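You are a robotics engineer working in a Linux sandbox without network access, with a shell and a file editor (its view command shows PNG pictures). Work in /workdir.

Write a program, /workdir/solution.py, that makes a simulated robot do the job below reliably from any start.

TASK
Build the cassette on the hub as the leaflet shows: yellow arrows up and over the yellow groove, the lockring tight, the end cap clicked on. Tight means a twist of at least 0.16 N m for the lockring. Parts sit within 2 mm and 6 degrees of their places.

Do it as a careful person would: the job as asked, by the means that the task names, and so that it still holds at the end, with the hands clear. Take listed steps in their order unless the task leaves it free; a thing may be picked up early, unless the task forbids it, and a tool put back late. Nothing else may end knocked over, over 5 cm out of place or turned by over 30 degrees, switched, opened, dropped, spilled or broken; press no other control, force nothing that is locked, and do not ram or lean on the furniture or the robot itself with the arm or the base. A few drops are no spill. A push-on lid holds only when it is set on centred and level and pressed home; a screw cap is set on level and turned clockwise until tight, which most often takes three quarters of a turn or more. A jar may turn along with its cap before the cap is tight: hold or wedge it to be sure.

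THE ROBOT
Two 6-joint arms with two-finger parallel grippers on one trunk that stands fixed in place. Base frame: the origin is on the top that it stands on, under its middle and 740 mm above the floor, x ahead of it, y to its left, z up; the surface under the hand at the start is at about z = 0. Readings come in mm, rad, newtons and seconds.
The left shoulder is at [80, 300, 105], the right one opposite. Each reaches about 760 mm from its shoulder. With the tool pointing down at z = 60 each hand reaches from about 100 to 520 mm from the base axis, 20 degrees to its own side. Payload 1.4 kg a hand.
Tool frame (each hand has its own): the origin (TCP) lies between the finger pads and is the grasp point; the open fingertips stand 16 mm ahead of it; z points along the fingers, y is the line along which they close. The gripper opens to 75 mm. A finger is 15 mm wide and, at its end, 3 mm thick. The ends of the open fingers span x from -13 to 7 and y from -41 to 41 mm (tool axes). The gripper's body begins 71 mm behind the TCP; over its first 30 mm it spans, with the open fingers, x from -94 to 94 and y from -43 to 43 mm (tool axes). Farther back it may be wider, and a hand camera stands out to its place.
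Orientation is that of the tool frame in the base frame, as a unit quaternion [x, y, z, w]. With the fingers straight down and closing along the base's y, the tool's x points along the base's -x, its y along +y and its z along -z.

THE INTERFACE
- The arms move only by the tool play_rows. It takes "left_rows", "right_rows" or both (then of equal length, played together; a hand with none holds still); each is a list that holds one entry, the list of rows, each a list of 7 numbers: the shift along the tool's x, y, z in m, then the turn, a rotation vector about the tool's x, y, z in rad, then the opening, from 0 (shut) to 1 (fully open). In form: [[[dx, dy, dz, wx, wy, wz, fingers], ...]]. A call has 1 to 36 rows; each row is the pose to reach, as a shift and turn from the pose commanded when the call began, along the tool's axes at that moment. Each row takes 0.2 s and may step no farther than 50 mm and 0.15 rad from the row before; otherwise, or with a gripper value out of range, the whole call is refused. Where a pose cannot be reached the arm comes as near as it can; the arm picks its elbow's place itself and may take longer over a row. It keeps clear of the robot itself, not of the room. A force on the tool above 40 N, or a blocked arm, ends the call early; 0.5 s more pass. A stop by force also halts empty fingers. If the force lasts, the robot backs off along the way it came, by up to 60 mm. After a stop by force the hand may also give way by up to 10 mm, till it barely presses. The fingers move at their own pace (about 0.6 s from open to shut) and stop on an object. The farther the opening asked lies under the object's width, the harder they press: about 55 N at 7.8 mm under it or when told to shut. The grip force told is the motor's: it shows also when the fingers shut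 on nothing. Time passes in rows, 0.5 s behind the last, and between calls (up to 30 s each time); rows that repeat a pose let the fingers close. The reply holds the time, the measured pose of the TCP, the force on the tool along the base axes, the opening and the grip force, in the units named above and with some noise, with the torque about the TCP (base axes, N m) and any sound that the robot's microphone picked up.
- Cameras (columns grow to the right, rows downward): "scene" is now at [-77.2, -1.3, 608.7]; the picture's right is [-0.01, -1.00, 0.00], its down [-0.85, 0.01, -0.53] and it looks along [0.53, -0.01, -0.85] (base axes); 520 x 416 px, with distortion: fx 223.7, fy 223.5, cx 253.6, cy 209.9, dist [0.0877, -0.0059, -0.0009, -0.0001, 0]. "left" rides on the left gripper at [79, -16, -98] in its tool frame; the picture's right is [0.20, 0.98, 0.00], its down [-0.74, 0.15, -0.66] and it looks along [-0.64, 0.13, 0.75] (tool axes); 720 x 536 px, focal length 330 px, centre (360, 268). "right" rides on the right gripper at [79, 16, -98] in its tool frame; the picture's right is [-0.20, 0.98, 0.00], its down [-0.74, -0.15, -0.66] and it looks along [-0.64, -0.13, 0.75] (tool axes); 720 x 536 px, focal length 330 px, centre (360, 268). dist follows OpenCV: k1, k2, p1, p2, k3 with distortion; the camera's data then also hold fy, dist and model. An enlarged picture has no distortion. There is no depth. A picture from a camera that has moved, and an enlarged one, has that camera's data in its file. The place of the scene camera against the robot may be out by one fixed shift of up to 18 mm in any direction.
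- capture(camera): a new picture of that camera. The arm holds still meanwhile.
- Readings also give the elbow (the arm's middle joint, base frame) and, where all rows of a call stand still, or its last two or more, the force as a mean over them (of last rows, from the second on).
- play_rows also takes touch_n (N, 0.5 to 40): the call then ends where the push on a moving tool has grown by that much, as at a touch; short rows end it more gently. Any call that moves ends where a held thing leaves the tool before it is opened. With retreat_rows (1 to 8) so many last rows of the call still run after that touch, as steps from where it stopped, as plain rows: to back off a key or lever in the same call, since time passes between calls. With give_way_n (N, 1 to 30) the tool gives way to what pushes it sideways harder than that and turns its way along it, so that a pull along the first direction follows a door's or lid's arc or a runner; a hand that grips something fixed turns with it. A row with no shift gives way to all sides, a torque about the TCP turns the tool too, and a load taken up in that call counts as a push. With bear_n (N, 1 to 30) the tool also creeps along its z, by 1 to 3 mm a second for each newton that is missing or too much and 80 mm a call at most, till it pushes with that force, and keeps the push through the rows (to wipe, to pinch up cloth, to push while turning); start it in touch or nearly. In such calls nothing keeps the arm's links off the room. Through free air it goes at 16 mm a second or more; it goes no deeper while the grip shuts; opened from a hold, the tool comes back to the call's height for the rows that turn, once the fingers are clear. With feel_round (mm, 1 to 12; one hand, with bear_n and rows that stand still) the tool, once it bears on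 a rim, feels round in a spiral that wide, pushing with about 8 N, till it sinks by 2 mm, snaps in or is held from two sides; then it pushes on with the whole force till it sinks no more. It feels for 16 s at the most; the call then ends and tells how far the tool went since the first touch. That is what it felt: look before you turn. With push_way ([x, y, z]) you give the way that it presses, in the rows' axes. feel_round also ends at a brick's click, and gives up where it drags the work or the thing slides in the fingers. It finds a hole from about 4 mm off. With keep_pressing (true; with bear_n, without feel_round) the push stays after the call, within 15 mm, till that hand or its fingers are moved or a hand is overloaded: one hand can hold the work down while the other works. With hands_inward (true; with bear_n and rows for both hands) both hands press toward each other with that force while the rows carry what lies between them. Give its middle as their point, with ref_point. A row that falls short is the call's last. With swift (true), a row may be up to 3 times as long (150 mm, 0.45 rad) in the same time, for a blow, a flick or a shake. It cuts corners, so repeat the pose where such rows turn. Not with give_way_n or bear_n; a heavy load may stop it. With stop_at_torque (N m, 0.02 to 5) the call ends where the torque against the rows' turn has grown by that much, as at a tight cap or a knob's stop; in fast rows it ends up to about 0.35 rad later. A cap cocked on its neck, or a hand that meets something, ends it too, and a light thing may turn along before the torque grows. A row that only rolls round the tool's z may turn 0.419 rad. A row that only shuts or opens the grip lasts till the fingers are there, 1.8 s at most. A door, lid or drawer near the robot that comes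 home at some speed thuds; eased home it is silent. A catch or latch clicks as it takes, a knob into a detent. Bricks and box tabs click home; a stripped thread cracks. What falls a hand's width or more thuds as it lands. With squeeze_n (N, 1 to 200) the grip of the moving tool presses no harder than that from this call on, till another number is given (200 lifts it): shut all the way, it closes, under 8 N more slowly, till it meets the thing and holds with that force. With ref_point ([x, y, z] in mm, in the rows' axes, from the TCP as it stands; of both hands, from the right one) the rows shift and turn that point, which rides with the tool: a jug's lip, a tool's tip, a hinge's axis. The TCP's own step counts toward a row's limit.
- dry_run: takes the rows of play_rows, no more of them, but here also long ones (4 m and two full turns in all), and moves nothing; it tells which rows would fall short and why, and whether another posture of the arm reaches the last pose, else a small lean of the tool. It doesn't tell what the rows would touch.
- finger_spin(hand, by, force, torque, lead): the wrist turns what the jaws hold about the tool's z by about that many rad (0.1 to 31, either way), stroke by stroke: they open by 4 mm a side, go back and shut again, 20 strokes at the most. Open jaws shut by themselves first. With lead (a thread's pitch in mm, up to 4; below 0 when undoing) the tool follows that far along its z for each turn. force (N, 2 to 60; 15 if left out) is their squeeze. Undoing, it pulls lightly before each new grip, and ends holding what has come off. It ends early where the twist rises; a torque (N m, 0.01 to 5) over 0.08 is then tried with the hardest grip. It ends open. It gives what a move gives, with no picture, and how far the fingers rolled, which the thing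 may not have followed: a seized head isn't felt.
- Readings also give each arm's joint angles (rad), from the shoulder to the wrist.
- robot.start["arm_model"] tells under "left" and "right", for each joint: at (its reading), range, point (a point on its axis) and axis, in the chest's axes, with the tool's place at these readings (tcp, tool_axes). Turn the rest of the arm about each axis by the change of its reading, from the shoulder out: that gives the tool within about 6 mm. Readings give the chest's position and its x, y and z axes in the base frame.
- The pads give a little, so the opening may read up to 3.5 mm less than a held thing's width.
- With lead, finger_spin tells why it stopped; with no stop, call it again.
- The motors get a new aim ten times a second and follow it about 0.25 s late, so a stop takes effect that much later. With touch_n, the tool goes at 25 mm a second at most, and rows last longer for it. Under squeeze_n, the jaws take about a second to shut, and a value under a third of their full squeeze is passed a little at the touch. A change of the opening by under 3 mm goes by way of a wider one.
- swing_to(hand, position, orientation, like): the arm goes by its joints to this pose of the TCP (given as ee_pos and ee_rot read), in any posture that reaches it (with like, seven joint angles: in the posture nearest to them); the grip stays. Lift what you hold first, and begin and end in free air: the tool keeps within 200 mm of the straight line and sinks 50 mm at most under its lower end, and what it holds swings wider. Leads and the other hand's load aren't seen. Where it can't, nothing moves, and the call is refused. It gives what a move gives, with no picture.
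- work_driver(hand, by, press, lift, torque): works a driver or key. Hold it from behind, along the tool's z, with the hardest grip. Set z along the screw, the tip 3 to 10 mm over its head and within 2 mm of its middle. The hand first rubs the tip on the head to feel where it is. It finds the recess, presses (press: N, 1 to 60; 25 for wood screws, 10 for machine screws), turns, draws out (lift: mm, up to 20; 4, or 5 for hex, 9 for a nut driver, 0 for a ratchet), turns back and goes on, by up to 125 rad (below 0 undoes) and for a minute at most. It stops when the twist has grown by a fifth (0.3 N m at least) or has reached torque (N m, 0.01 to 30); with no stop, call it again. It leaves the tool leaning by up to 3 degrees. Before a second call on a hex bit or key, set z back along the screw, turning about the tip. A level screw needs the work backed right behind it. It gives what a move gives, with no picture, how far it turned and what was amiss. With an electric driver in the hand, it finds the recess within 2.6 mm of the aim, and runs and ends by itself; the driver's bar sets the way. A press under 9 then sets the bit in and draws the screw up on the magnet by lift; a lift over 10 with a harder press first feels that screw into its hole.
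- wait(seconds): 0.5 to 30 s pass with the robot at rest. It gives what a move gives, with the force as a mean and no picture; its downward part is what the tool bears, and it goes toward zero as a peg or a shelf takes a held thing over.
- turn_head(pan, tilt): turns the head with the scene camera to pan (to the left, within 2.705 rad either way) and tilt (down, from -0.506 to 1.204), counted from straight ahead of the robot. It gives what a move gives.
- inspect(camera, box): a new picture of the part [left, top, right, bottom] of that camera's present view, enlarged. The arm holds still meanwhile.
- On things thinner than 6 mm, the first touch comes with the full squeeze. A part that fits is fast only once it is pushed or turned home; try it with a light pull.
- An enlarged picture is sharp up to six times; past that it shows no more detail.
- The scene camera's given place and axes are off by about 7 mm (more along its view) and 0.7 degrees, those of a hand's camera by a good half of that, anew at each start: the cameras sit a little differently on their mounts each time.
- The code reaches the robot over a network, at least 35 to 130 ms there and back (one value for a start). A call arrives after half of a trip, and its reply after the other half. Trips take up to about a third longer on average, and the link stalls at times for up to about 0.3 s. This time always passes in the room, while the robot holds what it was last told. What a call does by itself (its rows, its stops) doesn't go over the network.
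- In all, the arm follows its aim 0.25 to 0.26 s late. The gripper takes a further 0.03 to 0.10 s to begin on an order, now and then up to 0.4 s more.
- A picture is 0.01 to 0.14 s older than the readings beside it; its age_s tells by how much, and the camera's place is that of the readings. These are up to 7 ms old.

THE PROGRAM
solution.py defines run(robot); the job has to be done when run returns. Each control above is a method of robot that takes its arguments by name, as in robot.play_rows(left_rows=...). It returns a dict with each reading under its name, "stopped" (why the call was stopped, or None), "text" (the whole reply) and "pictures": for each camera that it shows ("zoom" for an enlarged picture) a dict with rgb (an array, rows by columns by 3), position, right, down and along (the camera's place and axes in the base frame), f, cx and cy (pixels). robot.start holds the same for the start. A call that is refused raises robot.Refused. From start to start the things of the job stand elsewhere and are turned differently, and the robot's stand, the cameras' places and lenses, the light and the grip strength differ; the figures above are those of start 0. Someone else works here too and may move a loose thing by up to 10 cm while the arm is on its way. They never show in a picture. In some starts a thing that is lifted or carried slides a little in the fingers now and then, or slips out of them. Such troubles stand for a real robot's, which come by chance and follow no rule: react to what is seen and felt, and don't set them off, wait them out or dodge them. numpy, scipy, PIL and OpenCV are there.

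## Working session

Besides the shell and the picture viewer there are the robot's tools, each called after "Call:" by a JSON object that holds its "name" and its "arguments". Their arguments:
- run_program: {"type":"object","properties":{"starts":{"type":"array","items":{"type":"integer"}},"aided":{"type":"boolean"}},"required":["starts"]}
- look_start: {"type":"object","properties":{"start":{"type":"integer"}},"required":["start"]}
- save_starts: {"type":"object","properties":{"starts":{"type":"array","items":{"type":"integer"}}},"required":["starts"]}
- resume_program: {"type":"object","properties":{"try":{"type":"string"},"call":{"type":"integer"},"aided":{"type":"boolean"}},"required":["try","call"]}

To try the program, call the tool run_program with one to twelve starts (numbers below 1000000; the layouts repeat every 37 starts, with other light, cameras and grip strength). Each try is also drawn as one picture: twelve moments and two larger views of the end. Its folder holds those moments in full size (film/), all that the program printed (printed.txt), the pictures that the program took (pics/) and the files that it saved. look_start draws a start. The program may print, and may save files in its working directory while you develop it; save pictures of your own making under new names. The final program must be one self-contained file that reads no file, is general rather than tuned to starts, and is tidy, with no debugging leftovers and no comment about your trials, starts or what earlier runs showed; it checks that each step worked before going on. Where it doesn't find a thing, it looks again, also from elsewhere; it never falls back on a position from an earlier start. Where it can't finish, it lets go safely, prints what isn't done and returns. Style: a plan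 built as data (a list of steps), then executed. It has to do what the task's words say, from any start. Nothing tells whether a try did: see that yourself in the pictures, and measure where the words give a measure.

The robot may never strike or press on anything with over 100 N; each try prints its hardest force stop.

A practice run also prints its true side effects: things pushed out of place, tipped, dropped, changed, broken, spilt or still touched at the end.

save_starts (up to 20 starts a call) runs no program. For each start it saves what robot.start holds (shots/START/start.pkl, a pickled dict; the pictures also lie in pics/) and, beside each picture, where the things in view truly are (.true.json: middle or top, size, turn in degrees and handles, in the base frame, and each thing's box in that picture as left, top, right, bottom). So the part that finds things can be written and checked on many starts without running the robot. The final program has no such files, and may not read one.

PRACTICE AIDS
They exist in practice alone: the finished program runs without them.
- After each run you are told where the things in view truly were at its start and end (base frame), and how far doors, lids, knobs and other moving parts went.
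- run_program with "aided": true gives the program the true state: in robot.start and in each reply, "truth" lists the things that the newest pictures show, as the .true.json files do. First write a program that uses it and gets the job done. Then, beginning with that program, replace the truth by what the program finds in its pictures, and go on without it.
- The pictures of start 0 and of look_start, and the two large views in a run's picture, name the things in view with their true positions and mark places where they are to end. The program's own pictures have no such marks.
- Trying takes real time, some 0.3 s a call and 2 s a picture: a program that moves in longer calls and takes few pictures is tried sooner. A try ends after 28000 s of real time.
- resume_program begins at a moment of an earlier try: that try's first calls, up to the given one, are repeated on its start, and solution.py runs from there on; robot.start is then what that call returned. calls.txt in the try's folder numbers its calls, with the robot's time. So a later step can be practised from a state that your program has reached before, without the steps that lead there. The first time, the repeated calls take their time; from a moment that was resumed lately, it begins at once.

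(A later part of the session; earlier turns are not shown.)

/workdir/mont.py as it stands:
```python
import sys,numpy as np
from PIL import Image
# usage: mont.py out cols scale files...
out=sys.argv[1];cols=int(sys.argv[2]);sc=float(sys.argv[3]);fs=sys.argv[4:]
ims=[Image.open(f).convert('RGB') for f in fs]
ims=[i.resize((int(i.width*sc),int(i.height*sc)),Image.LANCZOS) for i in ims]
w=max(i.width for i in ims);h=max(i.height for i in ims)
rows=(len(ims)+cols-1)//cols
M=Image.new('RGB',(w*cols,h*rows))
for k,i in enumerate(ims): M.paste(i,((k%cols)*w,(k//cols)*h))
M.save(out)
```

```bash
cd /workdir && cat src/e_arm.py; grep -n "bulk" src/c_shapes.py src/g_survey.py | cut -c1-220
```

```text
# ---------------------------------------------------------------------------------------- arms

FULL_OPENING, SLIT, CAMERA_BALL = 75.0, 8.0, 18.5
STIFFNESS = np.array([80.0, 80.0, 80.0, 10.0, 10.0, 10.0])
LINK_BALLS = np.array(
    [(0, 0, 0, 35, 50), (0, 20, 0, 105, 48), (1, 0, 0, 264, 48), (2, 245, 0, 60, 42), (3, 30, 0, 25, 36),
     (3, 74, 0, 50, 38), (4, 0, 0, 0, 36), (4, 30, 0, 0, 32), (6, -44, 0, -112, 31)]
    + [(1, 0, 0, z, 38) for z in (55, 105, 155, 205)] + [(2, x, 0, 58, 36) for x in (15, 60, 105, 150, 195)]
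    + [(6, x, y, -82, 19) for x in (-14, -44, -74) for y in (-25, 0, 25)])
FINGER_BALLS = np.array(
    [(1, 1.5, 13, 3), (-4, 1.5, 13, 3), (0, 2, 6, 4), (-8, 2, 6, 4), (-1, 3, -4, 5), (-15, 3, -4, 5), (-3, 6, -17, 7),
     (-22, 6, -17, 7), (-6, 9, -35, 10), (-32, 9, -35, 10), (-10, 14, -56, 14), (-48, 14, -56, 14)])


def pose_of(position, quaternion):
    return frame(position, Rotation.from_quat(quaternion).as_rotvec())


def camera_pose(data):
    T = frame(data["position"])
    T[:3, :3] = Rotation.from_matrix(np.c_[data["right"], data["down"], data["along"]]).as_matrix()
    return T


class Camera(Node):
    def __init__(self, belief, name, parent, value, sigma, data):
        super().__init__(belief, parent, value, sigma)
        self.name, self.gains = name, balance(data["rgb"])
        self.focal, self.centre = float(data["f"]), np.array([data["cx"], data["cy"]], float)
        self.size = np.array(np.shape(data["rgb"])[1::-1])
        self.barrel = float(data["dist"][0]) if "dist" in data else 0.0

    def shows(self, point):
        seen = apply(inv(self.pose()), point)
        return seen[2] > 40 and (np.abs(seen[:2]) / seen[2] * self.focal < self.size / 2 - 25).all()

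    def box(self, point, radius):
        """The part of the view that shows a ball."""
        seen = apply(inv(self.pose()), point)
        way = seen[:2] / max(seen[2], 1)
        half = np.clip(self.focal * radius / max(seen[2], 1) * np.sqrt(1 + way @ way) / self.size[1], 1 / 12, 0.5) * self.size
        middle = np.clip(self.centre + self.focal * way * (1 + self.barrel * (way @ way)), half, self.size - half)
        return [float(edge) for edge in (*(middle - half), *(middle + half))]


class Arm:
    """One arm. Goals are true poses; the commands lead them by what the soft joints lag."""

    def __init__(self, cell, name, side):
        self.cell, self.name, self.side = cell, name, side
        start = cell.robot.start
        read = pose_of(start[name + "_ee_pos"], start[name + "_ee_rot"])
        self.tool = Joints(cell.belief, side, inverse(side, read)[0])
        data = start["pictures"][name]
        self.camera = Camera(cell.belief, name, self.tool, inv(read) @ camera_pose(data), spread((2.5, 2.5, 5), 0.35), data)
        self.fingers = Thing(cell.belief, name + " fingers", FingerShape(), self.tool, np.eye(4), spread(0, 0))
        self.aim, self.aim_known, self.held, self.hold = self.tool.q, False, None, None
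        self.note(start, True)
        self.opening = min(self.width, FULL_OPENING)

    def note(self, reply, moved):
        read = pose_of(reply[self.name + "_ee_pos"], reply[self.name + "_ee_rot"])
        change = offset(forward(self.side, self.tool.q), read)
        if moved or norm(change[:3]) > 0.3 or norm(change[3:]) > 0.004:
            self.tool.moved_to(inverse(self.side, read)[0])
        self.width, self.grip = reply[self.name + "_width"], reply[self.name + "_gripper_force"]
        self.force, self.torque = (np.array(reply[self.name + key]) for key in ("_contact_force", "_wrist_torque"))

    def pose(self):
        return self.tool.pose()

    def misreading(self):
        return self.tool.true() - self.tool.q

    def cramp(self, q):
        """By how many mm the camera comes nearer to the shoulder than the robot likes."""
        frames = links(self.side, q - self.misreading())
        return (84 - norm((frames[..., 6, :, :] @ self.camera.value - frames[..., 1, :, :])[..., :3, 3])).clip(0)

    def solve(self, poses):
        """True joint angles for tool poses, and the room that the motors keep to their limits."""
        q, room = inverse(self.side, poses)
        read = q - self.misreading()
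        return q, np.minimum(room + 0.04, np.minimum(read - LOW, HIGH - read).min(-1))

    def posture(self, goal):
        """True joint angles for a goal, which is a tool pose or a posture already."""
        q, room = self.solve(goal) if goal.ndim == 2 else (goal, 0)
        if room < -0.03:
            raise Trouble(f"the {self.name} arm does not reach far enough")
        return q

    def balls(self, q, width=None, loaded=True):
        """Centres and radii of balls that stand for the arm and what it holds."""
        width = self.width if width is None else width
        x, y, z = self.camera.value[:3, 3]
        extra = [(x, y, z, CAMERA_BALL), (x - 30, y, z - 5, 8), (x - 55, y, z - 10, 8)]
        extra += [(x, sense * (y + width / 2), z, radius) for x, y, z, radius in FINGER_BALLS for sense in (-1, 1)]
        if self.held and loaded:
            shape = self.held.shape
            rim = apply(self.held.value, level(circle(shape.radius - 2, 12)[0], shape.height / 2))
            extra += [(*point, max(2, shape.height / 2)) for point in rim]
        balls = np.vstack([LINK_BALLS, np.c_[np.full(len(extra), 6), extra]])
        frames = links(self.side, q)[..., balls[:, 0].astype(int), :3, :]
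        return (frames[..., :3] @ balls[:, 1:4, None])[..., 0] + frames[..., 3], balls[:, 4], balls[:, 0]

    def hand_balls(self, width):
        """The balls of the empty hand, in the tool's frame."""
        centres, radii, link = self.balls(self.tool.q, width, False)
        return apply(inv(forward(self.side, self.tool.q)), centres[link == 6]), radii[link == 6]

    def hides(self, points, eye, q=None):
        """Which points the arm hides from an eye."""
        q = self.tool.true() if q is None else q
        tool, (centres, radii, _) = inv(forward(self.side, q)), self.balls(q)
        bulky = (radii > 30) | (radii == CAMERA_BALL) & (norm(centres - eye) > 5)
        hidden = behind_balls(points, eye, centres[bulky], radii[bulky])
        points, eye, gap = apply(tool, points), apply(tool, eye), self.width / 2
        for sense in (-1, 1):
            finger = np.array([(0, -sense, 0, 0.3 - gap), (1, 0, 0, 6.5), (0, 0, 1, 17.5), (0, 0, -1, 72),
                               (-1, 0, 0.78, 20.5), (0, sense, 0.42, gap + 9.5)])
            hidden |= behind_planes(points, eye, finger)
        return hidden | behind_planes(points, eye, box((-90, -gap - 38, -92), (7, gap + 38, -58)))

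    def call(self, control, **arguments):
        """Uses a control and notes the readings. A call that is refused or broken off counts as stopped."""
        try:
            reply = getattr(self.cell.robot, control)(**arguments)
        except self.cell.robot.Refused as refusal:
            reply = dict(self.cell.robot.wait(seconds=0.5), stopped=str(refusal))
        for arm in self.cell.arms:
            arm.note(reply, arm is self)
        self.cell.sounds += [line for line in reply["text"].splitlines() if line.startswith("heard")]
        return reply

    def resume(self):
        """Makes the commanded pose known again by commanding one."""
        q = np.clip(self.tool.q, LOW + 0.01, HIGH - 0.01)
        T = forward(self.side, q)
        reply = self.call("swing_to", hand=self.name, position=T[:3, 3].tolist(), like=np.insert(q, 2, 0).tolist(),
                          orientation=Rotation.from_matrix(T[:3, :3]).as_quat().tolist())
        self.aim, self.aim_known = q, not reply["stopped"]

    def play(self, aims, opening=None, **options):
        """Commands a list of joint angles, one a row. Returns the last reply."""
        if not self.aim_known:
            self.resume()
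        self.opening = self.opening if opening is None else float(np.clip(opening, 0, FULL_OPENING))
        aims = np.vstack([self.aim, np.clip(aims, LOW + 0.004, HIGH - 0.004)])
        aims = np.vstack([np.linspace(a, b, 2 + int(self.rows_needed(a, b, 47, 0.145)))[1:] for a, b in zip(aims, aims[1:])])
        for first in range(0, len(aims), 36):
            begin = forward(self.side, self.aim)
            rows = [[*(offset(begin, T) * np.repeat([0.001, 1], 3)).tolist(), self.opening / FULL_OPENING]
                    for T in forward(self.side, aims[first:first + 36])]
            reply = self.call("play_rows", **{self.name + "_rows": [rows]}, **options)
            self.aim = aims[first:first + 36][-1]
            if reply["stopped"] or "out of reach" in reply["text"]:
                self.aim, self.aim_known = self.tool.q, "now the measured" in reply["text"]
                break
        for arm in self.cell.arms:
            if arm.held and f"({arm.name} hand): the held thing left" in reply["text"]:
                part, arm.held = arm.held, None
                part.attach(self.cell.table, spread(0, 0))
                part.lost = True
                raise Missing(part, "has slipped out of the fingers")
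        return reply

    def rows_needed(self, start, end, mm, rad):
        T = forward(self.side, np.linspace(start, end, 11))
        steps = inv(T[:-1]) @ T[1:]
        return 10 * max(norm(steps[:, :3, 3]).max() / mm, Rotation.from_matrix(steps[:, :3, :3]).magnitude().max() / rad)

    def ramp(self, start, end, step):
        """Joint angles for rows from one posture to another, eased at both ends."""
        count = max(self.rows_needed(start, end, step, 0.135), np.abs(end - start).max() / 0.2)
        speeds = np.r_[0.4, np.ones(int(np.ceil(count))), 0.5, 0.2] if count > 1 else np.ones(1)
        return start + (end - start) * (np.cumsum(speeds) / speeds.sum())[:, None]

    def follow(self, postures, opening=None):
        """Goes through true postures in free air."""
        stops = [self.aim] + [self.tool.reading_for(q) for q in postures]
        reply = self.play(np.vstack([self.ramp(a, b, 42) for a, b in zip(stops, stops[1:])]), opening)
        return self.aim_known and not reply["stopped"]

    def travel(self, goal, opening=None, ignore=()):
        """Goes to a posture or a tool pose on a way that is clear."""
        q = self.posture(goal)
        width = max(self.width, 0 if opening is None else opening)
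        for _ in range(3):
            if self.follow(self.cell.route(self, q, width, ignore), opening):
                return
        raise Trouble(f"the {self.name} arm was stopped on its way")

    def aims_for(self, poses, gain=1.0):
        """Commands for true poses near the present one, keeping the present lead."""
        q, room = self.solve(np.array(poses))
        if room.min() < -0.01:
            raise Trouble(f"the {self.name} arm does not reach far enough")
        return self.aim + gain * (np.array([self.tool.reading_for(one) for one in q]) - self.tool.q)

    def glide(self, goal, step=10.0, opening=None, **options):
        """Moves the tool on a straight line."""
        here = self.pose()
        way = offset(here, goal)
        count = int(max(1, np.ceil(norm(way[:3]) / step), np.ceil(norm(way[3:]) / 0.1)))
        return self.play(self.aims_for([between(here, goal, (k + 1) / count) for k in range(count)]), opening, **options)

    def lean(self, forces, point, q=None):
        """By how much the commands must lead the soft joints to push a point with these forces."""
        motions = joint_motions(self.side, links(self.side, self.tool.true() if q is None else q))
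        levers = (motions[:3] + np.cross(motions[3:].T, point).T) / 1000
        return np.asarray(forces) @ levers / STIFFNESS

    def settle(self, goal, mm=0.5, degrees=0.5, point=np.eye(4), tries=6):
        """Corrects the command until a frame that rides with the tool has come to its goal, or
        until the joints lag so far that something must be in the way."""
        for _ in range(tries):
            miss = offset(self.pose() @ point, goal)
            if norm(miss[:3]) < mm and np.degrees(norm(miss[3:])) < degrees or np.abs(self.aim - self.tool.q).max() > 0.06:
                return
            self.play(self.aims_for([goal @ inv(point)], 0.65))

    def fingers_to(self, opening, **options):
        return self.play([self.aim] * 2, opening, **options)
src/c_shapes.py:72:    """A thing's upright walls, the rings that it fills and its coloured spots. Its bulk, which the
src/c_shapes.py:78:        self.walls, self.rings, self.spots, self.bulk, self.screen = [], [], [], [], None
src/c_shapes.py:92:        self.bulk.append((*centre, (bottom + top) / 2, *half, (top - bottom) / 2, radius))
```

```bash
cd /workdir && awk '$1>=713 && $1<=815' runs/031_start60/dev.txt | grep -v "play [lr]" | cut -c1-200 | head -90
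```

```text
713 DROP 14-tooth sprocket [379.14 -77.97 237.4 ]
713 TROUBLE mount the 14-tooth sprocket was dropped ['thread_on', 'bring', 'go', 'travel', 'follow']
713 WITHDRAW after the 14-tooth sprocket was dropped ['perform', 'mount', 'thread_on', 'bring', 'go', 'travel', 'follow']
713 >> withdraw t 1099.2
713 >> lies_on_hub 14-tooth sprocket t 1099.2
713 >> find 14-tooth sprocket t 1099.2
713 >> examine 14-tooth sprocket  t 1099.2
715 fit ['rightx1.0'] OK hub q0.79 d2.2/0.2 freehub q0.50 d2.1/0.2 tray q0.58 d2.0/0.2 rack q0.72 d2.4/0.2 t1.1
715 >> identify right 14-tooth sprocket  t 1103.5
716 fit ['rightx2.5'] REJECTED 14-tooth  q0.14 d0.0/0.0 t0.2
716 fit ['rightx2.5'] REJECTED 14-tooth  q0.12 d0.0/0.0 t0.2
716 fit ['rightx2.5'] REJECTED 14-tooth  q0.06 d0.0/0.0 t0.1
716 IDENT 14-tooth sprocket seed [379.14 -77.97 237.4 ] lost
723 fit ['rightx1.0'] OK hub q0.64 d1.4/0.3 tray q0.60 d1.2/0.3 t0.4
723 >> examine 14-tooth sprocket  t 1134.2
725 fit ['rightx1.0'] OK hub q0.56 d1.5/0.2 tray q0.68 d1.2/0.2 t1.1
725 >> identify right 14-tooth sprocket  t 1140.0
726 fit ['rightx3.7'] OK 14-tooth  q0.55 d0.4/2.0 t0.2
726 fit ['rightx3.7'] OK 14-tooth  q0.55 d2.1/0.9 t0.2
726 fit ['rightx3.7'] OK 14-tooth  q0.52 d2.6/0.6 t0.2
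726 >> read_arrow  14-tooth sprocket t 1140.0
726 fit ['rightx3.7'] OK 14-tooth  q0.54 d0.3/0.1 t0.1
726 << read_arrow False
726 IDENT 14-tooth sprocket seed [461.63 -87.33  -2.82] (array([461.93, -87.83,  -0.29]), array([0., 0., 1.]), 'yaw', 17, 'unread', True)
726 << lies_on_hub False
726 >> scoop 14-tooth sprocket t 1140.0
726 >> take right 14-tooth sprocket  t 1140.0
728 fit ['rightx1.0'] OK hub q0.58 d1.7/0.2 tray q0.56 d1.4/0.2 t0.5
729 fit ['rightx3.1'] OK 14-tooth  q0.43 d2.7/0.2 t0.2
731 fit ['rightx2.8'] OK 14-tooth  q0.44 d1.3/0.3 t0.4
739 fit ['rightx2.6'] OK 14-tooth  q0.46 d1.5/0.3 t0.2
739 >> read_in_hand right 14-tooth sprocket t 1158.3
743 fit ['rightx1.0'] OK  t0.1
744 >> read_arrow  14-tooth sprocket t 1168.5
744 fit ['scenex6.0'] OK 14-tooth  q0.57 d1.6/0.8 t0.2
744 << read_arrow False
747 fit ['rightx1.0'] OK hub q0.57 d0.5/0.2 freehub q0.54 d0.4/0.2 tray q0.70 d0.7/0.2 rack q0.74 d1.2/0.2 t1.0
748 >> read_arrow  14-tooth sprocket t 1174.7
748 fit ['scenex6.0'] OK 14-tooth  q0.55 d0.4/1.0 t0.2
748 << read_arrow False
751 fit ['rightx1.0'] OK  t0.1
752 >> read_arrow  14-tooth sprocket t 1181.6
752 fit ['scenex6.0'] OK 14-tooth  q0.56 d1.9/0.9 t0.2
752 << read_arrow False
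755 fit ['rightx1.0'] OK tray q0.72 d2.3/0.4 t0.3
756 >> read_arrow  14-tooth sprocket t 1188.6
756 fit ['scenex6.1'] OK 14-tooth  q0.57 d1.1/2.5 t0.2
756 << read_arrow False
759 fit ['rightx1.0'] OK  t0.2
760 >> read_arrow  14-tooth sprocket t 1194.4
760 fit ['scenex6.0'] OK 14-tooth  q0.51 d0.5/2.3 t0.2
760 << read_arrow False
763 fit ['rightx1.0'] OK tray q0.57 d2.1/0.3 t0.4
764 >> read_arrow  14-tooth sprocket t 1199.6
764 fit ['scenex6.1'] OK 14-tooth  q0.57 d1.4/0.9 t0.2
764 << read_arrow False
764 TROUBLE mount the arrow of the 14-tooth sprocket is not in sight ['thread_on', 'pick_up', 'scoop', 'read_in_hand']
764 WITHDRAW after the arrow of the 14-tooth sprocket is not in sight ['perform', 'mount', 'thread_on', 'pick_up', 'scoop', 'read_in_hand']
764 >> withdraw t 1199.6
764 >> put_aside right t 1199.6
764 >> set_down 14-tooth sprocket  t 1199.6
766 fit ['rightx1.0'] OK hub q0.56 d3.3/0.5 tray q0.55 d2.8/0.5 t0.7
767 fit ['rightx2.7'] OK 14-tooth  q0.45 d1.9/0.3 t0.2
772 >> lies_on_hub 14-tooth sprocket t 1212.5
772 >> find 14-tooth sprocket t 1212.5
772 >> examine 14-tooth sprocket  t 1212.5
774 fit ['rightx1.0'] OK tray q0.46 d1.0/0.3 rack q0.65 d2.1/0.3 t0.3
774 >> identify right 14-tooth sprocket  t 1215.6
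775 fit ['rightx3.1'] OK 14-tooth  q0.53 d0.3/0.4 t0.4
775 fit ['rightx3.1'] OK 14-tooth  q0.53 d0.6/1.0 t0.2
775 fit ['rightx3.1'] OK 14-tooth  q0.51 d1.2/0.5 t0.2
775 >> read_arrow  14-tooth sprocket t 1215.6
775 fit ['rightx3.1'] OK 14-tooth  q0.52 d0.1/0.1 t0.2
775 << read_arrow False
775 IDENT 14-tooth sprocket seed [ 149.36 -129.61   -0.96] (array([ 149.09, -129.69,    0.22]), array([ 0.01, -0.  ,  1.  ]), 'yaw', -4, 'unread', True)
775 << lies_on_hub False
775 >> scoop 14-tooth sprocket t 1215.6
775 >> take right 14-tooth sprocket  t 1215.6
777 fit ['rightx1.0'] OK hub q0.49 d3.5/0.6 tray q0.55 d2.9/0.6 rack q0.68 d5.1/0.6 t0.7
778 fit ['rightx3.3'] OK 14-tooth  q0.40 d0.8/0.3 t0.3
780 fit ['rightx2.9'] OK 14-tooth  q0.43 d0.6/0.2 t0.2
787 fit ['rightx2.8'] OK 14-tooth  q0.41 d2.1/2.0 t0.3
787 >> read_in_hand right 14-tooth sprocket t 1233.2
790 fit ['rightx1.0'] OK  t0.1
791 >> read_arrow  14-tooth sprocket t 1241.3
791 fit ['scenex6.0'] OK 14-tooth  q0.57 d2.3/1.1 t0.1
791 << read_arrow False
794 fit ['rightx1.0'] OK hub q0.72 d1.8/0.4 freehub q0.55 d1.5/0.4 rack q0.79 d2.3/0.4 t0.6
795 >> read_arrow  14-tooth sprocket t 1249.3
795 fit ['scenex6.1'] OK 14-tooth  q0.60 d1.1/1.6 t0.2
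```

```bash
cd /workdir && R=runs/031_start60; S=runs/031_start80; grep -n ">> read_arrow" $S/dev.txt | tail -24 | head -8 | cut -c1-80; python mont.py /tmp/m.png 4 0.55 $R/raw/0726.png $R/raw/0739.png $R/raw/0744.png $R/raw/0748.png $R/raw/0752.png $R/raw/0756.png $R/raw/0760.png $R/raw/0775.png $R/raw/0791.png $R/raw/0795.png $R/fit/0744.jpg $R/fit/0748.jpg; sed -n 60,175p src/c_shapes.py
```

```text
1033:690 >> read_arrow  15-tooth sprocket t 1305.3
1039:694 >> read_arrow  15-tooth sprocket t 1311.4
1045:698 >> read_arrow  15-tooth sprocket t 1317.2
1070:709 >> read_arrow  15-tooth sprocket t 1340.0
1091:724 >> read_arrow  15-tooth sprocket t 1371.6
1097:728 >> read_arrow  15-tooth sprocket t 1379.3
1103:732 >> read_arrow  15-tooth sprocket t 1385.3
1109:736 >> read_arrow  15-tooth sprocket t 1391.3
    rate = (eye - points) @ planes[:, :3].T
    cut = -outside / np.where(np.abs(rate) < 1e-9, 1e-9, rate)
    return np.where(rate < 0, cut, 0).max(1).clip(0) < np.where(rate >= 0, cut, 1).min(1).clip(None, 1)


def behind_balls(points, eye, centres, radii):
    way = eye - points
    part = np.clip(((centres[:, None] - points) * way).sum(-1) / norm(way) ** 2, 0, 1)
    return (norm(points + part[..., None] * way - centres[:, None]) < radii[:, None]).any(0)


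class Shape:
    """A thing's upright walls, the rings that it fills and its coloured spots. Its bulk, which the
    arms keep clear of, is a list of blocks: (middle, half size, radius added in x and y)."""

    teeth, threaded = 0, False

    def __init__(self, slack=(0.06, 0.1)):
        self.walls, self.rings, self.spots, self.bulk, self.screen = [], [], [], [], None
        self.slack = spread(*slack)

    def wall(self, line, bottom, top, foot=True):
        self.walls.append((*line, bottom, top, foot))
        return self

    def tube(self, outer, bottom, top, inner=0.0, centre=(0, 0), foot=True, step=2.5):
        self.rings.append((*centre, inner or -1, outer, bottom, top))
        if inner:
            self.wall(circle(-inner, round(6.3 * inner / step), centre), bottom, top, foot)
        return self.wall(circle(outer, max(10, round(6.3 * outer / step)), centre), bottom, top, foot)

    def block(self, bottom, top, radius=0.0, centre=(0, 0), half=(0, 0)):
        self.bulk.append((*centre, (bottom + top) / 2, *half, (top - bottom) / 2, radius))
        return self

    def spot(self, colour, points, z, wanted=True):
        self.spots.append((colour, level(points, z), wanted))
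        return self

    def outline(self, eye):
        """Points on the edges that face the eye, with their tangents and outward normals."""
        found = []
        for points, normals, bottom, top, foot in self.walls:
            facing = ((eye[:2] - points) * normals).sum(1)
            along = level(normals[:, ::-1] * [-1, 1], 0)
            for z, open_to_eye, wanted in ((top, eye[2] > top, True), (bottom, eye[2] < bottom, foot)):
                seen = wanted & (open_to_eye | (facing > 0))
                found.append(np.hstack([level(points, z), along, level(normals, 0)])[seen])
        for x, y, _, radius, bottom, top in self.rings:
            away = eye[:2] - (x, y)
            if top - bottom > 4.5 and norm(away) > 1.5 * radius:
                half = np.degrees(np.arccos(radius / norm(away)))
                for out in around([unit(away)[None]], [-half, half])[0]:
                    found.append([[*((x, y) + radius * out), z, 0, 0, 1, *out, 0]
                                  for z in np.linspace(bottom + 1.5, top - 1.5, min(6, round((top - bottom) / 2.5)))])
        found = np.vstack(found)
        tall = [ring for ring in self.rings if ring[5] - ring[4] > 4.5]
        if tall:
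            found = found[~behind_rings(found[:, :3], eye, tall)]
        return found[:, :3], found[:, 3:6], found[:, 6:]


class FingerShape(Shape):
    """The edges of the open fingers as the hand's own camera sees them."""

    INNER = [(-8.7, 38.25, 13.6), (-14.3, 37.65, 5.0), (-19.3, 37.85, -0.3), (-27.2, 38.3, -9.4)]
    OUTER = [(5.1, 42.5, 3.0), (5.25, 44.85, -10.8), (5.3, 46.9, -16.9), (5.3, 54.5, -34.6)]

    def __init__(self):
        super().__init__((0.1, 0.05))
        edges = []
        for corners, out in ((np.array(self.INNER), -1), (np.array(self.OUTER), 1)):
            edges += [[*(a + (b - a) * t), *unit(b - a), 0, out, 0]
                      for a, b in zip(corners, corners[1:]) for t in np.linspace(0.1, 0.9, 6)]
        self.edges = np.vstack([edges, np.array(edges) * np.tile([1, -1, 1], 3)])
        self.spots = [("black", self.edges[::2, :3] + k * self.edges[::2, 6:], k < 0) for k in (-1.2, 1.5)]

    def outline(self, eye):
        return self.edges[:, :3], self.edges[:, 3:6], self.edges[:, 6:]


def plate_shape(x, y, colour, slack):
    """A base plate with a screw in each corner."""
    shape = Shape(slack).wall(rectangle(x, y, (x + y) / 20), 0, PLATE, foot=False).block(0, PLATE, half=(x, y))
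    for centre in grid([7.7 - x, x - 7.7], [7.7 - y, y - 7.7]):
        shape.wall(circle(3.25, 10, centre), PLATE, PLATE + 0.3, foot=False)
    shape.spot(colour, rectangle(x - 7, y - 7, (x + y) / 10)[0], PLATE)
    return shape.spot(colour, rectangle(x + 9, y + 9, (x + y) / 10)[0], PLATE, False)


def stand_shape():
    shape = plate_shape(42, 60, "blue", (0.25, 0.15))
    shape.tube(28.6, 91.6, 94.6, foot=False, step=5)
    shape.spot("red", circle(13, 10)[0], 125)
    shape.rings += [(0, 0, -1, 29, 8, 45), (0, 0, -1, 19, 45, 102)]
    return shape.block(0, 30, half=(23, 30)).block(36, 46, 29).block(30, 102, 22).block(88, 96, 29)


def freehub_shape():
    """The splined body and the axle's end; the origin is the middle of the body's top."""
    shape = Shape().tube(9.45, -5, 3.0, foot=False, step=1.5).tube(7.4, 3.0, 11.05, foot=False, step=1.5)
    shape.wall(circle(6.4, 30), 11.05, 12.05, foot=False).wall(circle(-15.0, 54), -5, 0, foot=False)
    ribs = np.array([(14.3, 30.7)] + [(angle - 10.7, angle + 10.7) for angle in range(60, 320, 40)] + [(329.3, 345.7)]) + 180
    shape.wall(arcs(17.1, ribs), -36.2, -0.6, foot=False).tube(20.1, -39.2, -36.2, foot=False, step=3)
    shape.rings.append((0, 0, 15.0, 17.2, -36.2, -0.5))
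    shape.block(-39, 0, 17.2).block(0, 12, 7.4)
    return shape.spot("red", circle(15.5, 24)[0], 0).spot("red", circle(5, 8)[0], 12, False)


def tray_shape():
    shape = plate_shape(131, 135, "grey", (0.25, 0.1))
    for centre in POSTS:
        shape.tube(14.45, 24, 27.7, centre=centre, foot=False, step=4)
        shape.block(0, 24, 19.8, centre).block(24, 27.7, 14.5, centre)
    return shape.block(0, 18, 14, (48, 35)).block(18, 23, 11, (48, 35)).block(0, 21, 8, (106, 105))
```

View /tmp/m.png

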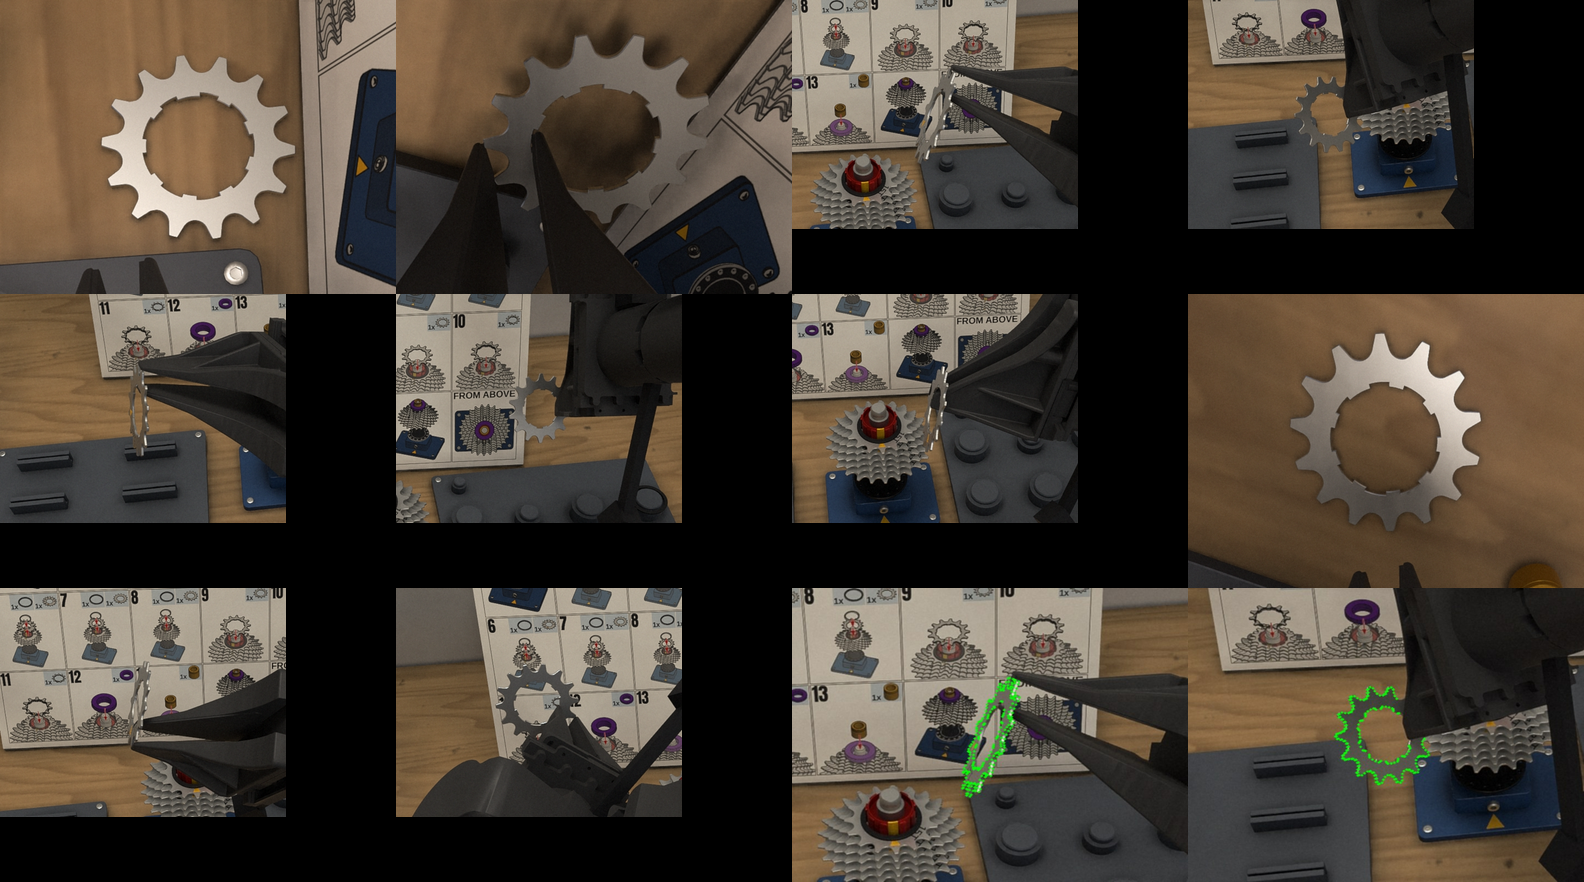

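```bash
cd /workdir && awk '$1>=258 && $1<=305' runs/031_start48/dev.txt | grep -v "REJECTED\|>> \|<< \|WITHDRAW" | cut -c1-190 | head -70; echo; awk '$1>=664 && $1<=722' runs/031_start48/dev.txt | grep -v "<< \|WITHDRAW" | cut -c1-190 | head -100
```

```text
258    play r 7 lag [-0.27  0.57 -0.79  0.71 -0.24 -0.51] F [-8.   0.6 -5.3] w 8.9 g 0.1  
259 fit ['rightx1.0'] OK hub q0.67 d1.3/0.2 freehub q0.61 d1.0/0.2 tray q0.61 d1.2/0.2 rack q0.80 d1.4/0.2 t0.2
260 fit ['rightx5.7'] OK 19-tooth  q0.66 d2.0/1.1 t0.1
260 fit ['rightx5.7'] OK 19-tooth  q0.66 d2.1/0.4 t0.1
260 fit ['rightx5.7'] OK 19-tooth  q0.63 d1.4/0.6 t0.1
260 fit ['rightx5.7'] OK 19-tooth  q0.64 d0.3/0.1 t0.1
260 fit ['rightx5.7'] OK 19-tooth  q0.78 d0.3/0.1 t0.1
260 IDENT 19-tooth sprocket seed [428.27 -52.89  -2.48] (array([427.82, -53.84,   1.99]), array([0.01, 0.01, 1.  ]), 'yaw', -152, 'unread', False)
261    play r 29 lag [ 0.11  0.45 -0.21  0.05  0.14 -0.03] F [7.3 3.3 2.1] w 36.0 g 0.1  
262 fit ['rightx1.0'] OK hub q0.46 d2.1/0.4 tray q0.60 d0.9/0.4 rack q0.58 d3.6/0.4 t0.2
263 fit ['rightx2.4'] OK 19-tooth  q0.57 d1.0/0.5 t0.1
264    play r 4 lag [ 0.09  0.53  0.14 -0.37 -0.14  0.22] F [-0.7 -1.2  1.5] w 36.0 g 0.0  
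265 fit ['rightx2.1'] OK 19-tooth  q0.57 d2.0/0.2 t0.1
266    play r 1 lag [ 0.03  0.28  0.3  -0.39 -0.37  0.28] F [0.  0.4 2.2] w 36.0 g 0.0  
267    play r 1 lag [ 0.01  0.37  0.23 -0.44 -0.37  0.38] F [1.9 1.  1.4] w 36.0 g 0.1  
268    play r 6 lag [-0.01  0.91  0.86 -1.36 -0.34  0.12] F [2.7 0.7 5.1] w 36.0 g 0.0  
269    play r 2 lag [-0.06  0.97  0.64 -0.86 -0.18  0.01] F [1.4 0.  3.4] w 21.6 g 26.2 {'squeeze_n': 25} 
270 STOPPED play_rows stopped in row 5 (right hand): the held thing left the tool; the commanded pose is now the measured one
270   text: stopped in row 5 (right hand): the held thing left the tool; the commanded pose is now the measured one
270 TROUBLE mount the 19-tooth sprocket has slipped out of the fingers ['thread_on', 'pick_up', 'scoop', 'take', 'glide', 'play', 'play']
271    play r 2 lag [ 0.09  0.08 -0.14  0.2  -0.07 -0.01] F [-0.1 -0.4  0.5] w 9.1 g 0.1  
272    play r 5 lag [-0.02 -0.42  0.12  0.05 -0.32 -0.09] F [-2.3 -0.3  0.7] w 6.0 g 0.0  
273    play r 25 lag [ 0.16  0.13  0.03  0.33 -0.23  0.46] F [1.1 0.1 0.9] w 7.7 g 0.0  
274 fit ['rightx1.0'] OK hub q0.62 d2.0/0.4 tray q0.65 d2.0/0.4 t0.2
275 fit ['rightx2.6'] OK 19-tooth  q0.70 d0.4/0.7 t0.1
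275 fit ['rightx2.6'] OK 19-tooth  q0.70 d0.1/1.6 t0.1
275 fit ['rightx2.6'] OK 19-tooth  q0.70 d1.1/0.2 t0.1
275 fit ['rightx2.6'] OK 19-tooth  q0.70 d0.1/0.1 t0.1
275 fit ['rightx2.6'] OK 19-tooth  q0.79 d0.1/0.0 t0.1
275 IDENT 19-tooth sprocket seed [427.49 -55.     2.  ] (array([427.72, -54.89,   2.38]), array([ 0., -0.,  1.]), 'yaw', -152, 'unread', False)
276    play r 21 lag [ 0.27 -0.6   0.35 -0.45  0.2   0.11] F [ 2.1  0.3 -0.7] w 35.8 g 0.0  
277 fit ['rightx1.0'] OK hub q0.55 d2.3/0.4 tray q0.53 d1.6/0.3 rack q0.63 d3.3/0.3 t0.2
278 fit ['rightx2.4'] OK 19-tooth  q0.59 d2.3/0.1 t0.1
279    play r 3 lag [ 0.29  0.49 -0.06 -0.14  0.18  0.17] F [4.2 1.1 1. ] w 35.8 g 0.1  
280 fit ['rightx2.1'] OK 19-tooth  q0.60 d0.6/0.1 t0.1
281    play r 1 lag [ 0.18  0.44 -0.5   0.46  0.08  0.29] F [ 1.1 -0.5  3.1] w 35.8 g 0.0  
282    play r 1 lag [ 0.27  0.46 -0.66  0.5  -0.    0.12] F [-7.2 -3.6 -0.8] w 35.8 g 0.0  
283    play r 1 lag [ 0.21  0.36 -0.43  0.44 -0.09  0.04] F [-2.1 -1.3 -0.4] w 35.8 g 0.1  
284    play r 6 lag [ 0.08  1.06  0.12 -0.41  0.01  0.  ] F [5.9 2.5 3.6] w 35.8 g 0.1  
285    play r 2 lag [ 0.18  0.91  0.16  0.27 -0.16  0.05] F [0.5 1.3 4.3] w 21.6 g 26.1 {'squeeze_n': 25} 
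286 STOPPED play_rows stopped in row 6 (right hand): the held thing left the tool; the commanded pose is now the measured one
286   text: stopped in row 6 (right hand): the held thing left the tool; the commanded pose is now the measured one
286 TROUBLE mount the 19-tooth sprocket has slipped out of the fingers ['thread_on', 'pick_up', 'scoop', 'take', 'glide', 'play', 'play']
287    play r 2 lag [-0.03 -0.02  0.1  -0.17  0.12 -0.05] F [-1.6 -0.5 -0.6] w 13.0 g 0.0  
288    play r 5 lag [-0.2  -0.64  0.04  0.05  0.03 -0.33] F [ 0.   0.5 -1.5] w 13.0 g 0.0  
289    play r 23 lag [-0.14  0.47 -0.08  0.08 -0.08  0.27] F [3.9 1.4 1.2] w 7.9 g 0.1  
290 fit ['rightx1.0'] OK hub q0.59 d1.2/0.0 tray q0.69 d1.2/0.0 t0.3
291 fit ['rightx2.5'] OK 19-tooth  q0.64 d0.9/2.6 t0.2
291 fit ['rightx2.5'] OK 19-tooth  q0.64 d1.0/0.7 t0.1
291 fit ['rightx2.5'] OK 19-tooth  q0.63 d1.3/0.3 t0.1
291 fit ['rightx2.5'] OK 19-tooth  q0.64 d0.1/0.0 t0.1
291 fit ['rightx2.5'] OK 19-tooth  q0.76 d0.1/0.1 t0.1
291 IDENT 19-tooth sprocket seed [429.14 -41.55   0.49] (array([429.92, -41.87,   2.16]), array([-0., -0.,  1.]), 'yaw', -147, 'unread', False)
292    play r 26 lag [-0.03  0.32 -0.27  0.19  0.28 -0.52] F [2.7 1.6 1.2] w 35.0 g 0.0  
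293 fit ['rightx1.0'] OK hub q0.48 d2.7/0.4 tray q0.51 d1.9/0.4 rack q0.66 d4.1/0.4 t0.4
294 fit ['rightx2.4'] OK 19-tooth  q0.58 d1.9/0.2 t0.2
295    play r 4 lag [-0.06  0.21  0.48 -0.59  0.32 -0.12] F [-8.1 -4.  -2.5] w 35.0 g 0.0  
296 fit ['rightx2.1'] OK 19-tooth  q0.59 d1.2/0.1 t0.2
297    play r 1 lag [-0.    0.24  0.56 -0.72  0.35  0.17] F [2.  0.8 1.3] w 35.0 g 0.1  
298    play r 1 lag [ 0.16  0.28  0.28 -0.38  0.49  0.3 ] F [ 0.4 -0.8  0.5] w 35.0 g 0.1  
299    play r 1 lag [ 0.26  0.35  0.04 -0.14  0.6   0.39] F [0.  0.  0.5] w 35.0 g 0.2  
300    play r 1 lag [ 0.17  0.37 -0.06 -0.09  0.53  0.42] F [-1.4 -0.2  0.7] w 35.0 g 0.0  
301    play r 6 lag [-0.05  0.81  0.83 -1.09  0.22 -0.1 ] F [4.7 1.2 6.8] w 35.0 g 0.0  
302    play r 2 lag [ 0.23  1.04  0.67 -0.72  0.64 -0.12] F [-6.3 -2.5  1.2] w 5.5 g 0.1 {'squeeze_n': 25} 
303    play r 2 lag [ 0.19  1.26  0.4  -0.43  0.63 -0.18] F [2.  0.5 0.9] w 35.0 g 0.1  
304    play r 4 lag [-0.17 -0.43 -0.31  0.42  0.2  -0.39] F [ 1.5  0.6 -0.8] w 35.0 g 0.2  
304 TROUBLE mount the 19-tooth sprocket is not where it was ['thread_on', 'pick_up', 'scoop', 'take', 'grasp']
305    play r 2 lag [-0.21 -0.32 -0.46  0.58  0.19 -0.44] F [ 1.   0.3 -1.5] w 38.9 g 0.2  

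664    play r 2 lag [ 0.21  0.    0.12 -0.08  0.33  0.09] F [-0.1 -0.4  0.7] w 0.0 g 0.1  
664 DROP 11-tooth sprocket [351.97 -82.45 187.87]
664 TROUBLE mount the 11-tooth sprocket was dropped ['thread_on', 'bring', 'go', 'travel', 'follow']
664 >> withdraw t 1022.6
664 >> lies_on_hub 11-tooth sprocket t 1022.6
664 >> find 11-tooth sprocket t 1022.6
664 >> examine 11-tooth sprocket  t 1022.6
665    play r 19 lag [-0.   -0.3   0.27  0.14  0.12 -0.45] F [0.1 1.1 0.5] w 7.9 g 0.1  
666 fit ['rightx1.0'] OK hub q0.71 d2.2/0.4 freehub q0.55 d1.7/0.4 tray q0.69 d1.7/0.4 rack q0.78 d3.3/0.4 t0.4
666 >> identify right 11-tooth sprocket  t 1027.1
667 fit ['rightx6.0'] OK 11-tooth  q0.45 d2.0/2.6 t0.3
667 fit ['rightx6.0'] OK 11-tooth  q0.46 d0.9/0.6 t0.5
667 fit ['rightx6.0'] OK 11-tooth  q0.37 d3.4/0.2 t0.4
667 >> read_arrow  11-tooth sprocket t 1027.1
667 fit ['rightx6.0'] OK 11-tooth  q0.46 d0.1/0.1 t0.1
667 fit ['rightx6.0'] OK 11-tooth  q0.60 d0.1/0.2 t0.1
667 IDENT 11-tooth sprocket seed [343.85 -88.9   12.54] (array([344.06, -87.84,   9.99]), array([ 0.02, -0.01,  1.  ]), 'yaw', 110, 'unread', False)
667 >> scoop 11-tooth sprocket t 1027.1
667 >> take right 11-tooth sprocket  t 1027.1
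669    play r 40 lag [-0.19  0.15 -0.13  0.25  0.04  0.17] F [-4.3 -0.2 -0.7] w 19.0 g 0.1  
670 fit ['rightx1.0'] OK hub q0.64 d1.3/0.3 tray q0.63 d1.1/0.3 t0.3
671 fit ['rightx4.0'] OK 11-tooth  q0.58 d1.2/0.3 t0.4
672    play r 3 lag [ 0.84  1.13  1.11 -1.15 -0.34 -0.07] F [ 7.2 -3.4  6. ] w 19.0 g 0.2  
673 fit ['rightx3.8'] OK 11-tooth  q0.59 d1.9/0.4 t0.3
674    play r 1 lag [ 1.52  1.68  2.03 -2.1  -0.77 -0.49] F [ 7.8 -5.5 12. ] w 19.0 g 0.2  
675    play r 1 lag [ 1.98  2.91  2.03 -2.02 -1.36 -0.77] F [ 6.2 -6.8 12.4] w 19.0 g 0.0  
676    play r 3 lag [ 2.88  4.47  2.91 -3.13 -2.58 -0.99] F [ 6.1 -9.4 19.2] w 19.0 g 0.1  
677    play r 12 lag [ 3.52  7.14  4.13 -5.81 -4.16 -1.29] F [  4.6 -12.2  29.7] w 19.2 g 0.7  
678 STOPPED play_rows stopped in row 2 (right hand): the force on the tool passed its limit at 40 N (the readings are from after the stop); the commanded pose is now the measured one
678   text: stopped in row 2 (right hand): the force on the tool passed its limit at 40 N (the readings are from after the stop); the commanded pose is now the measured one
678    play r 2 lag [ 3.63  7.56  4.37 -9.67 -5.93 -2.43] F [ 1.  -1.3  0.4] w 0.0 g 0.1 {'squeeze_n': 25} 
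679    play r 5 lag [-0.01 -0.66 -1.4   2.87  0.45  0.24] F [ 5.7  1.3 -1.5] w 0.0 g 0.0  
680 fit ['rightx3.6'] REJECTED 11-tooth  q0.11 d0.0/0.0 t0.3
680 fit ['rightx3.6'] REJECTED 11-tooth  q0.16 d0.0/0.0 t0.2
680 fit ['rightx3.6'] REJECTED 11-tooth  q0.30 d0.0/0.0 t0.4
680 TROUBLE mount the 11-tooth sprocket is not where it was ['thread_on', 'pick_up', 'scoop', 'spot']
680 >> withdraw t 1054.6
681    play r 5 lag [ 0.07 -0.43 -2.03  3.12  0.57  0.24] F [-1.3  0.4 -0.8] w 0.0 g 0.1  
681 >> put_aside right t 1057.0
681 >> set_down 11-tooth sprocket  t 1057.0
682    play r 12 lag [-0.02 -0.61 -1.55  3.63  0.72 -0.17] F [3.3 0.6 0.5] w 0.0 g 0.1  
683 fit ['rightx1.0'] OK hub q0.46 d3.7/0.7 rack q0.52 d5.4/0.7 t0.4
684 fit ['rightx2.7'] REJECTED 11-tooth  q0.00 d0.0/0.0 t0.4
685    play r 3 lag [ 0.07 -0.37 -1.14  3.2   0.98 -0.08] F [-0.5  0.4  1.1] w 0.0 g 0.0  
686    play r 1 lag [ 0.13 -0.25 -0.6   2.46  1.19  0.17] F [-3.5 -2.   3.7] w 0.0 g 0.2  
687    play r 1 lag [ 0.06  0.   -0.16  2.01  1.35  0.31] F [-0.4 -0.5  6. ] w 0.0 g 0.1  
688    play r 5 lag [0.   0.99 1.09 0.04 1.6  0.28] F [ 2.  -1.3 15.4] w 0.0 g 0.0  
689    play r 2 lag [ 0.13  1.05  1.23 -0.52  1.73  0.47] F [ 1.2 -0.4  1. ] w 19.0 g 0.1  
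690    play r 6 lag [-0.06 -0.67 -1.83  3.88  1.29  0.04] F [ 0.8  0.8 -0.4] w 19.0 g 0.0  
690 >> lies_on_hub 11-tooth sprocket t 1070.5
690 >> find 11-tooth sprocket t 1070.5
690 >> examine 11-tooth sprocket  t 1070.5
691    play r 18 lag [-0.11  0.76 -2.68  3.16 -0.08 -0.18] F [2.1 2.6 0.5] w 9.1 g 0.1  
692 fit ['rightx1.0'] OK hub q0.71 d3.2/0.5 tray q0.50 d2.5/0.5 rack q0.65 d4.4/0.5 t1.4
692 >> identify right 11-tooth sprocket  t 1074.9
693 fit ['rightx3.0'] REJECTED 11-tooth  q0.01 d0.0/0.0 t0.5
693 fit ['rightx3.0'] REJECTED 11-tooth  q0.01 d0.0/0.0 t0.4
693 fit ['rightx3.0'] REJECTED 11-tooth  q0.01 d0.0/0.0 t0.3
693 IDENT 11-tooth sprocket seed [170.71 -58.91   2.58] lost
694    play r 15 lag [ 4.26  1.73 -4.63  2.66  4.4   0.97] F [2.9 1.8 1.5] w 9.1 g 0.0  
695    play l 21 lag [-1.62 -0.16  1.13 -0.5  -1.48 -0.67] F [0.  0.8 2.5] w 8.4 g 0.1  
696 >> examine 11-tooth sprocket  t 1088.5
697    play r 15 lag [-0.19 -0.28 -1.4   3.23  1.12 -0.19] F [ 1.6 -0.6  1.1] w 9.1 g 0.0  
698 fit ['rightx1.0'] OK hub q0.51 d1.5/0.2 tray q0.69 d1.3/0.2 t0.3
698 >> identify right 11-tooth sprocket  t 1095.6
699 fit ['rightx3.2'] OK 11-tooth  q0.45 d1.1/0.9 t0.3
699 fit ['rightx3.2'] OK 11-tooth  q0.46 d0.6/1.0 t0.2
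699 fit ['rightx3.2'] OK 11-tooth  q0.38 d6.2/0.6 t0.2
699 >> read_arrow  11-tooth sprocket t 1095.6
699 fit ['rightx3.2'] OK 11-tooth  q0.46 d0.1/0.0 t0.2
699 fit ['rightx3.2'] OK 11-tooth  q0.58 d0.1/0.1 t0.3
699 IDENT 11-tooth sprocket seed [344.39 -87.86   7.36] (array([344.18, -88.37,   8.63]), array([ 0., -0.,  1.]), 'yaw', 110, 'unread', False)
699 >> scoop 11-tooth sprocket t 1095.6
699 >> take right 11-tooth sprocket  t 1095.6
700    play r 10 lag [ 0.06  0.23 -0.72  2.78  1.16  0.42] F [-0.6 -1.3  1.7] w 19.2 g 0.1  
701 fit ['rightx1.0'] OK hub q0.64 d2.0/0.3 tray q0.63 d1.4/0.3 t0.3
702 fit ['rightx4.0'] OK 11-tooth  q0.57 d0.6/0.2 t0.2
703    play r 4 lag [0.98 0.95 1.15 1.93 0.1  0.48] F [ 4.  -3.2  7.9] w 19.0 g 0.0  
704 fit ['rightx3.8'] OK 11-tooth  q0.61 d0.9/0.3 t0.2
705    play r 1 lag [ 1.43  1.91  1.63  2.35 -0.53  0.21] F [ 9.2 -5.1 12.3] w 19.0 g 0.2  
706    play r 1 lag [ 1.73  2.55  2.54  1.99 -1.37  0.04] F [ 6.5 -6.  13.3] w 19.0 g 0.2  
707    play r 3 lag [ 2.45  3.91  3.59  1.59 -2.46  0.24] F [ 7.  -8.3 20.2] w 19.0 g 0.0  
708    play r 11 lag [ 3.03  5.92  5.03 -0.12 -3.57  0.07] F [  5.  -10.3  27.3] w 18.7 g 0.0  
709 STOPPED play_rows stopped in row 1 (right hand): the force on the tool passed its limit at 40 N (the readings are from after the stop); the commanded pose is now the measured one
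709   text: stopped in row 1 (right hand): the force on the tool passed its limit at 40 N (the readings are from after the stop); the commanded pose is now the measured one
709    play r 2 lag [ 2.66  5.93  4.42 -0.9  -2.79 -0.48] F [-2.1 -1.   3.2] w 4.8 g 0.2 {'squeeze_n': 25} 
710    play r 6 lag [-0.09 -0.73 -1.36  1.38  0.13  0.14] F [-4.2 -0.2 -1.9] w 0.0 g 21.6  
711 fit ['rightx3.5'] REJECTED 11-tooth  q0.13 d0.0/0.0 t0.2
711 fit ['rightx3.5'] REJECTED 11-tooth  q0.12 d0.0/0.0 t0.1
711 fit ['rightx3.5'] OK 11-tooth  q0.53 d17.9/3.9 t0.2
711 >> pass_on 11-tooth sprocket t 1114.4
711 >> hand_over 11-tooth sprocket    t 1114.4
712    play r 18 lag [ 0.59  0.29 -1.71  1.1   0.73 -0.57] F [-0.7 -0.4 -1.5] w 0.0 g 21.4  
713 fit ['rightx1.0'] OK hub q0.82 d1.5/0.2 freehub q0.58 d1.1/0.2 tray q0.66 d1.5/0.2 rack q0.84 d1.9/0.2 t0.4
714 fit ['rightx4.1'] REJECTED 11-tooth  q0.09 d0.0/0.0 t0.1
714 fit ['rightx4.1'] REJECTED 11-tooth  q0.21 d0.0/0.0 t0.2
714 fit ['rightx4.1'] REJECTED 11-tooth  q0.28 d0.0/0.0 t0.3
714 >> withdraw t 1120.4
714 >> hand_over 11-tooth sprocket    t 1120.4
715    play r 8 lag [ 0.32  0.11 -1.03  0.96  0.9  -0.66] F [5.4 1.3 3.2] w 0.0 g 21.2  
```

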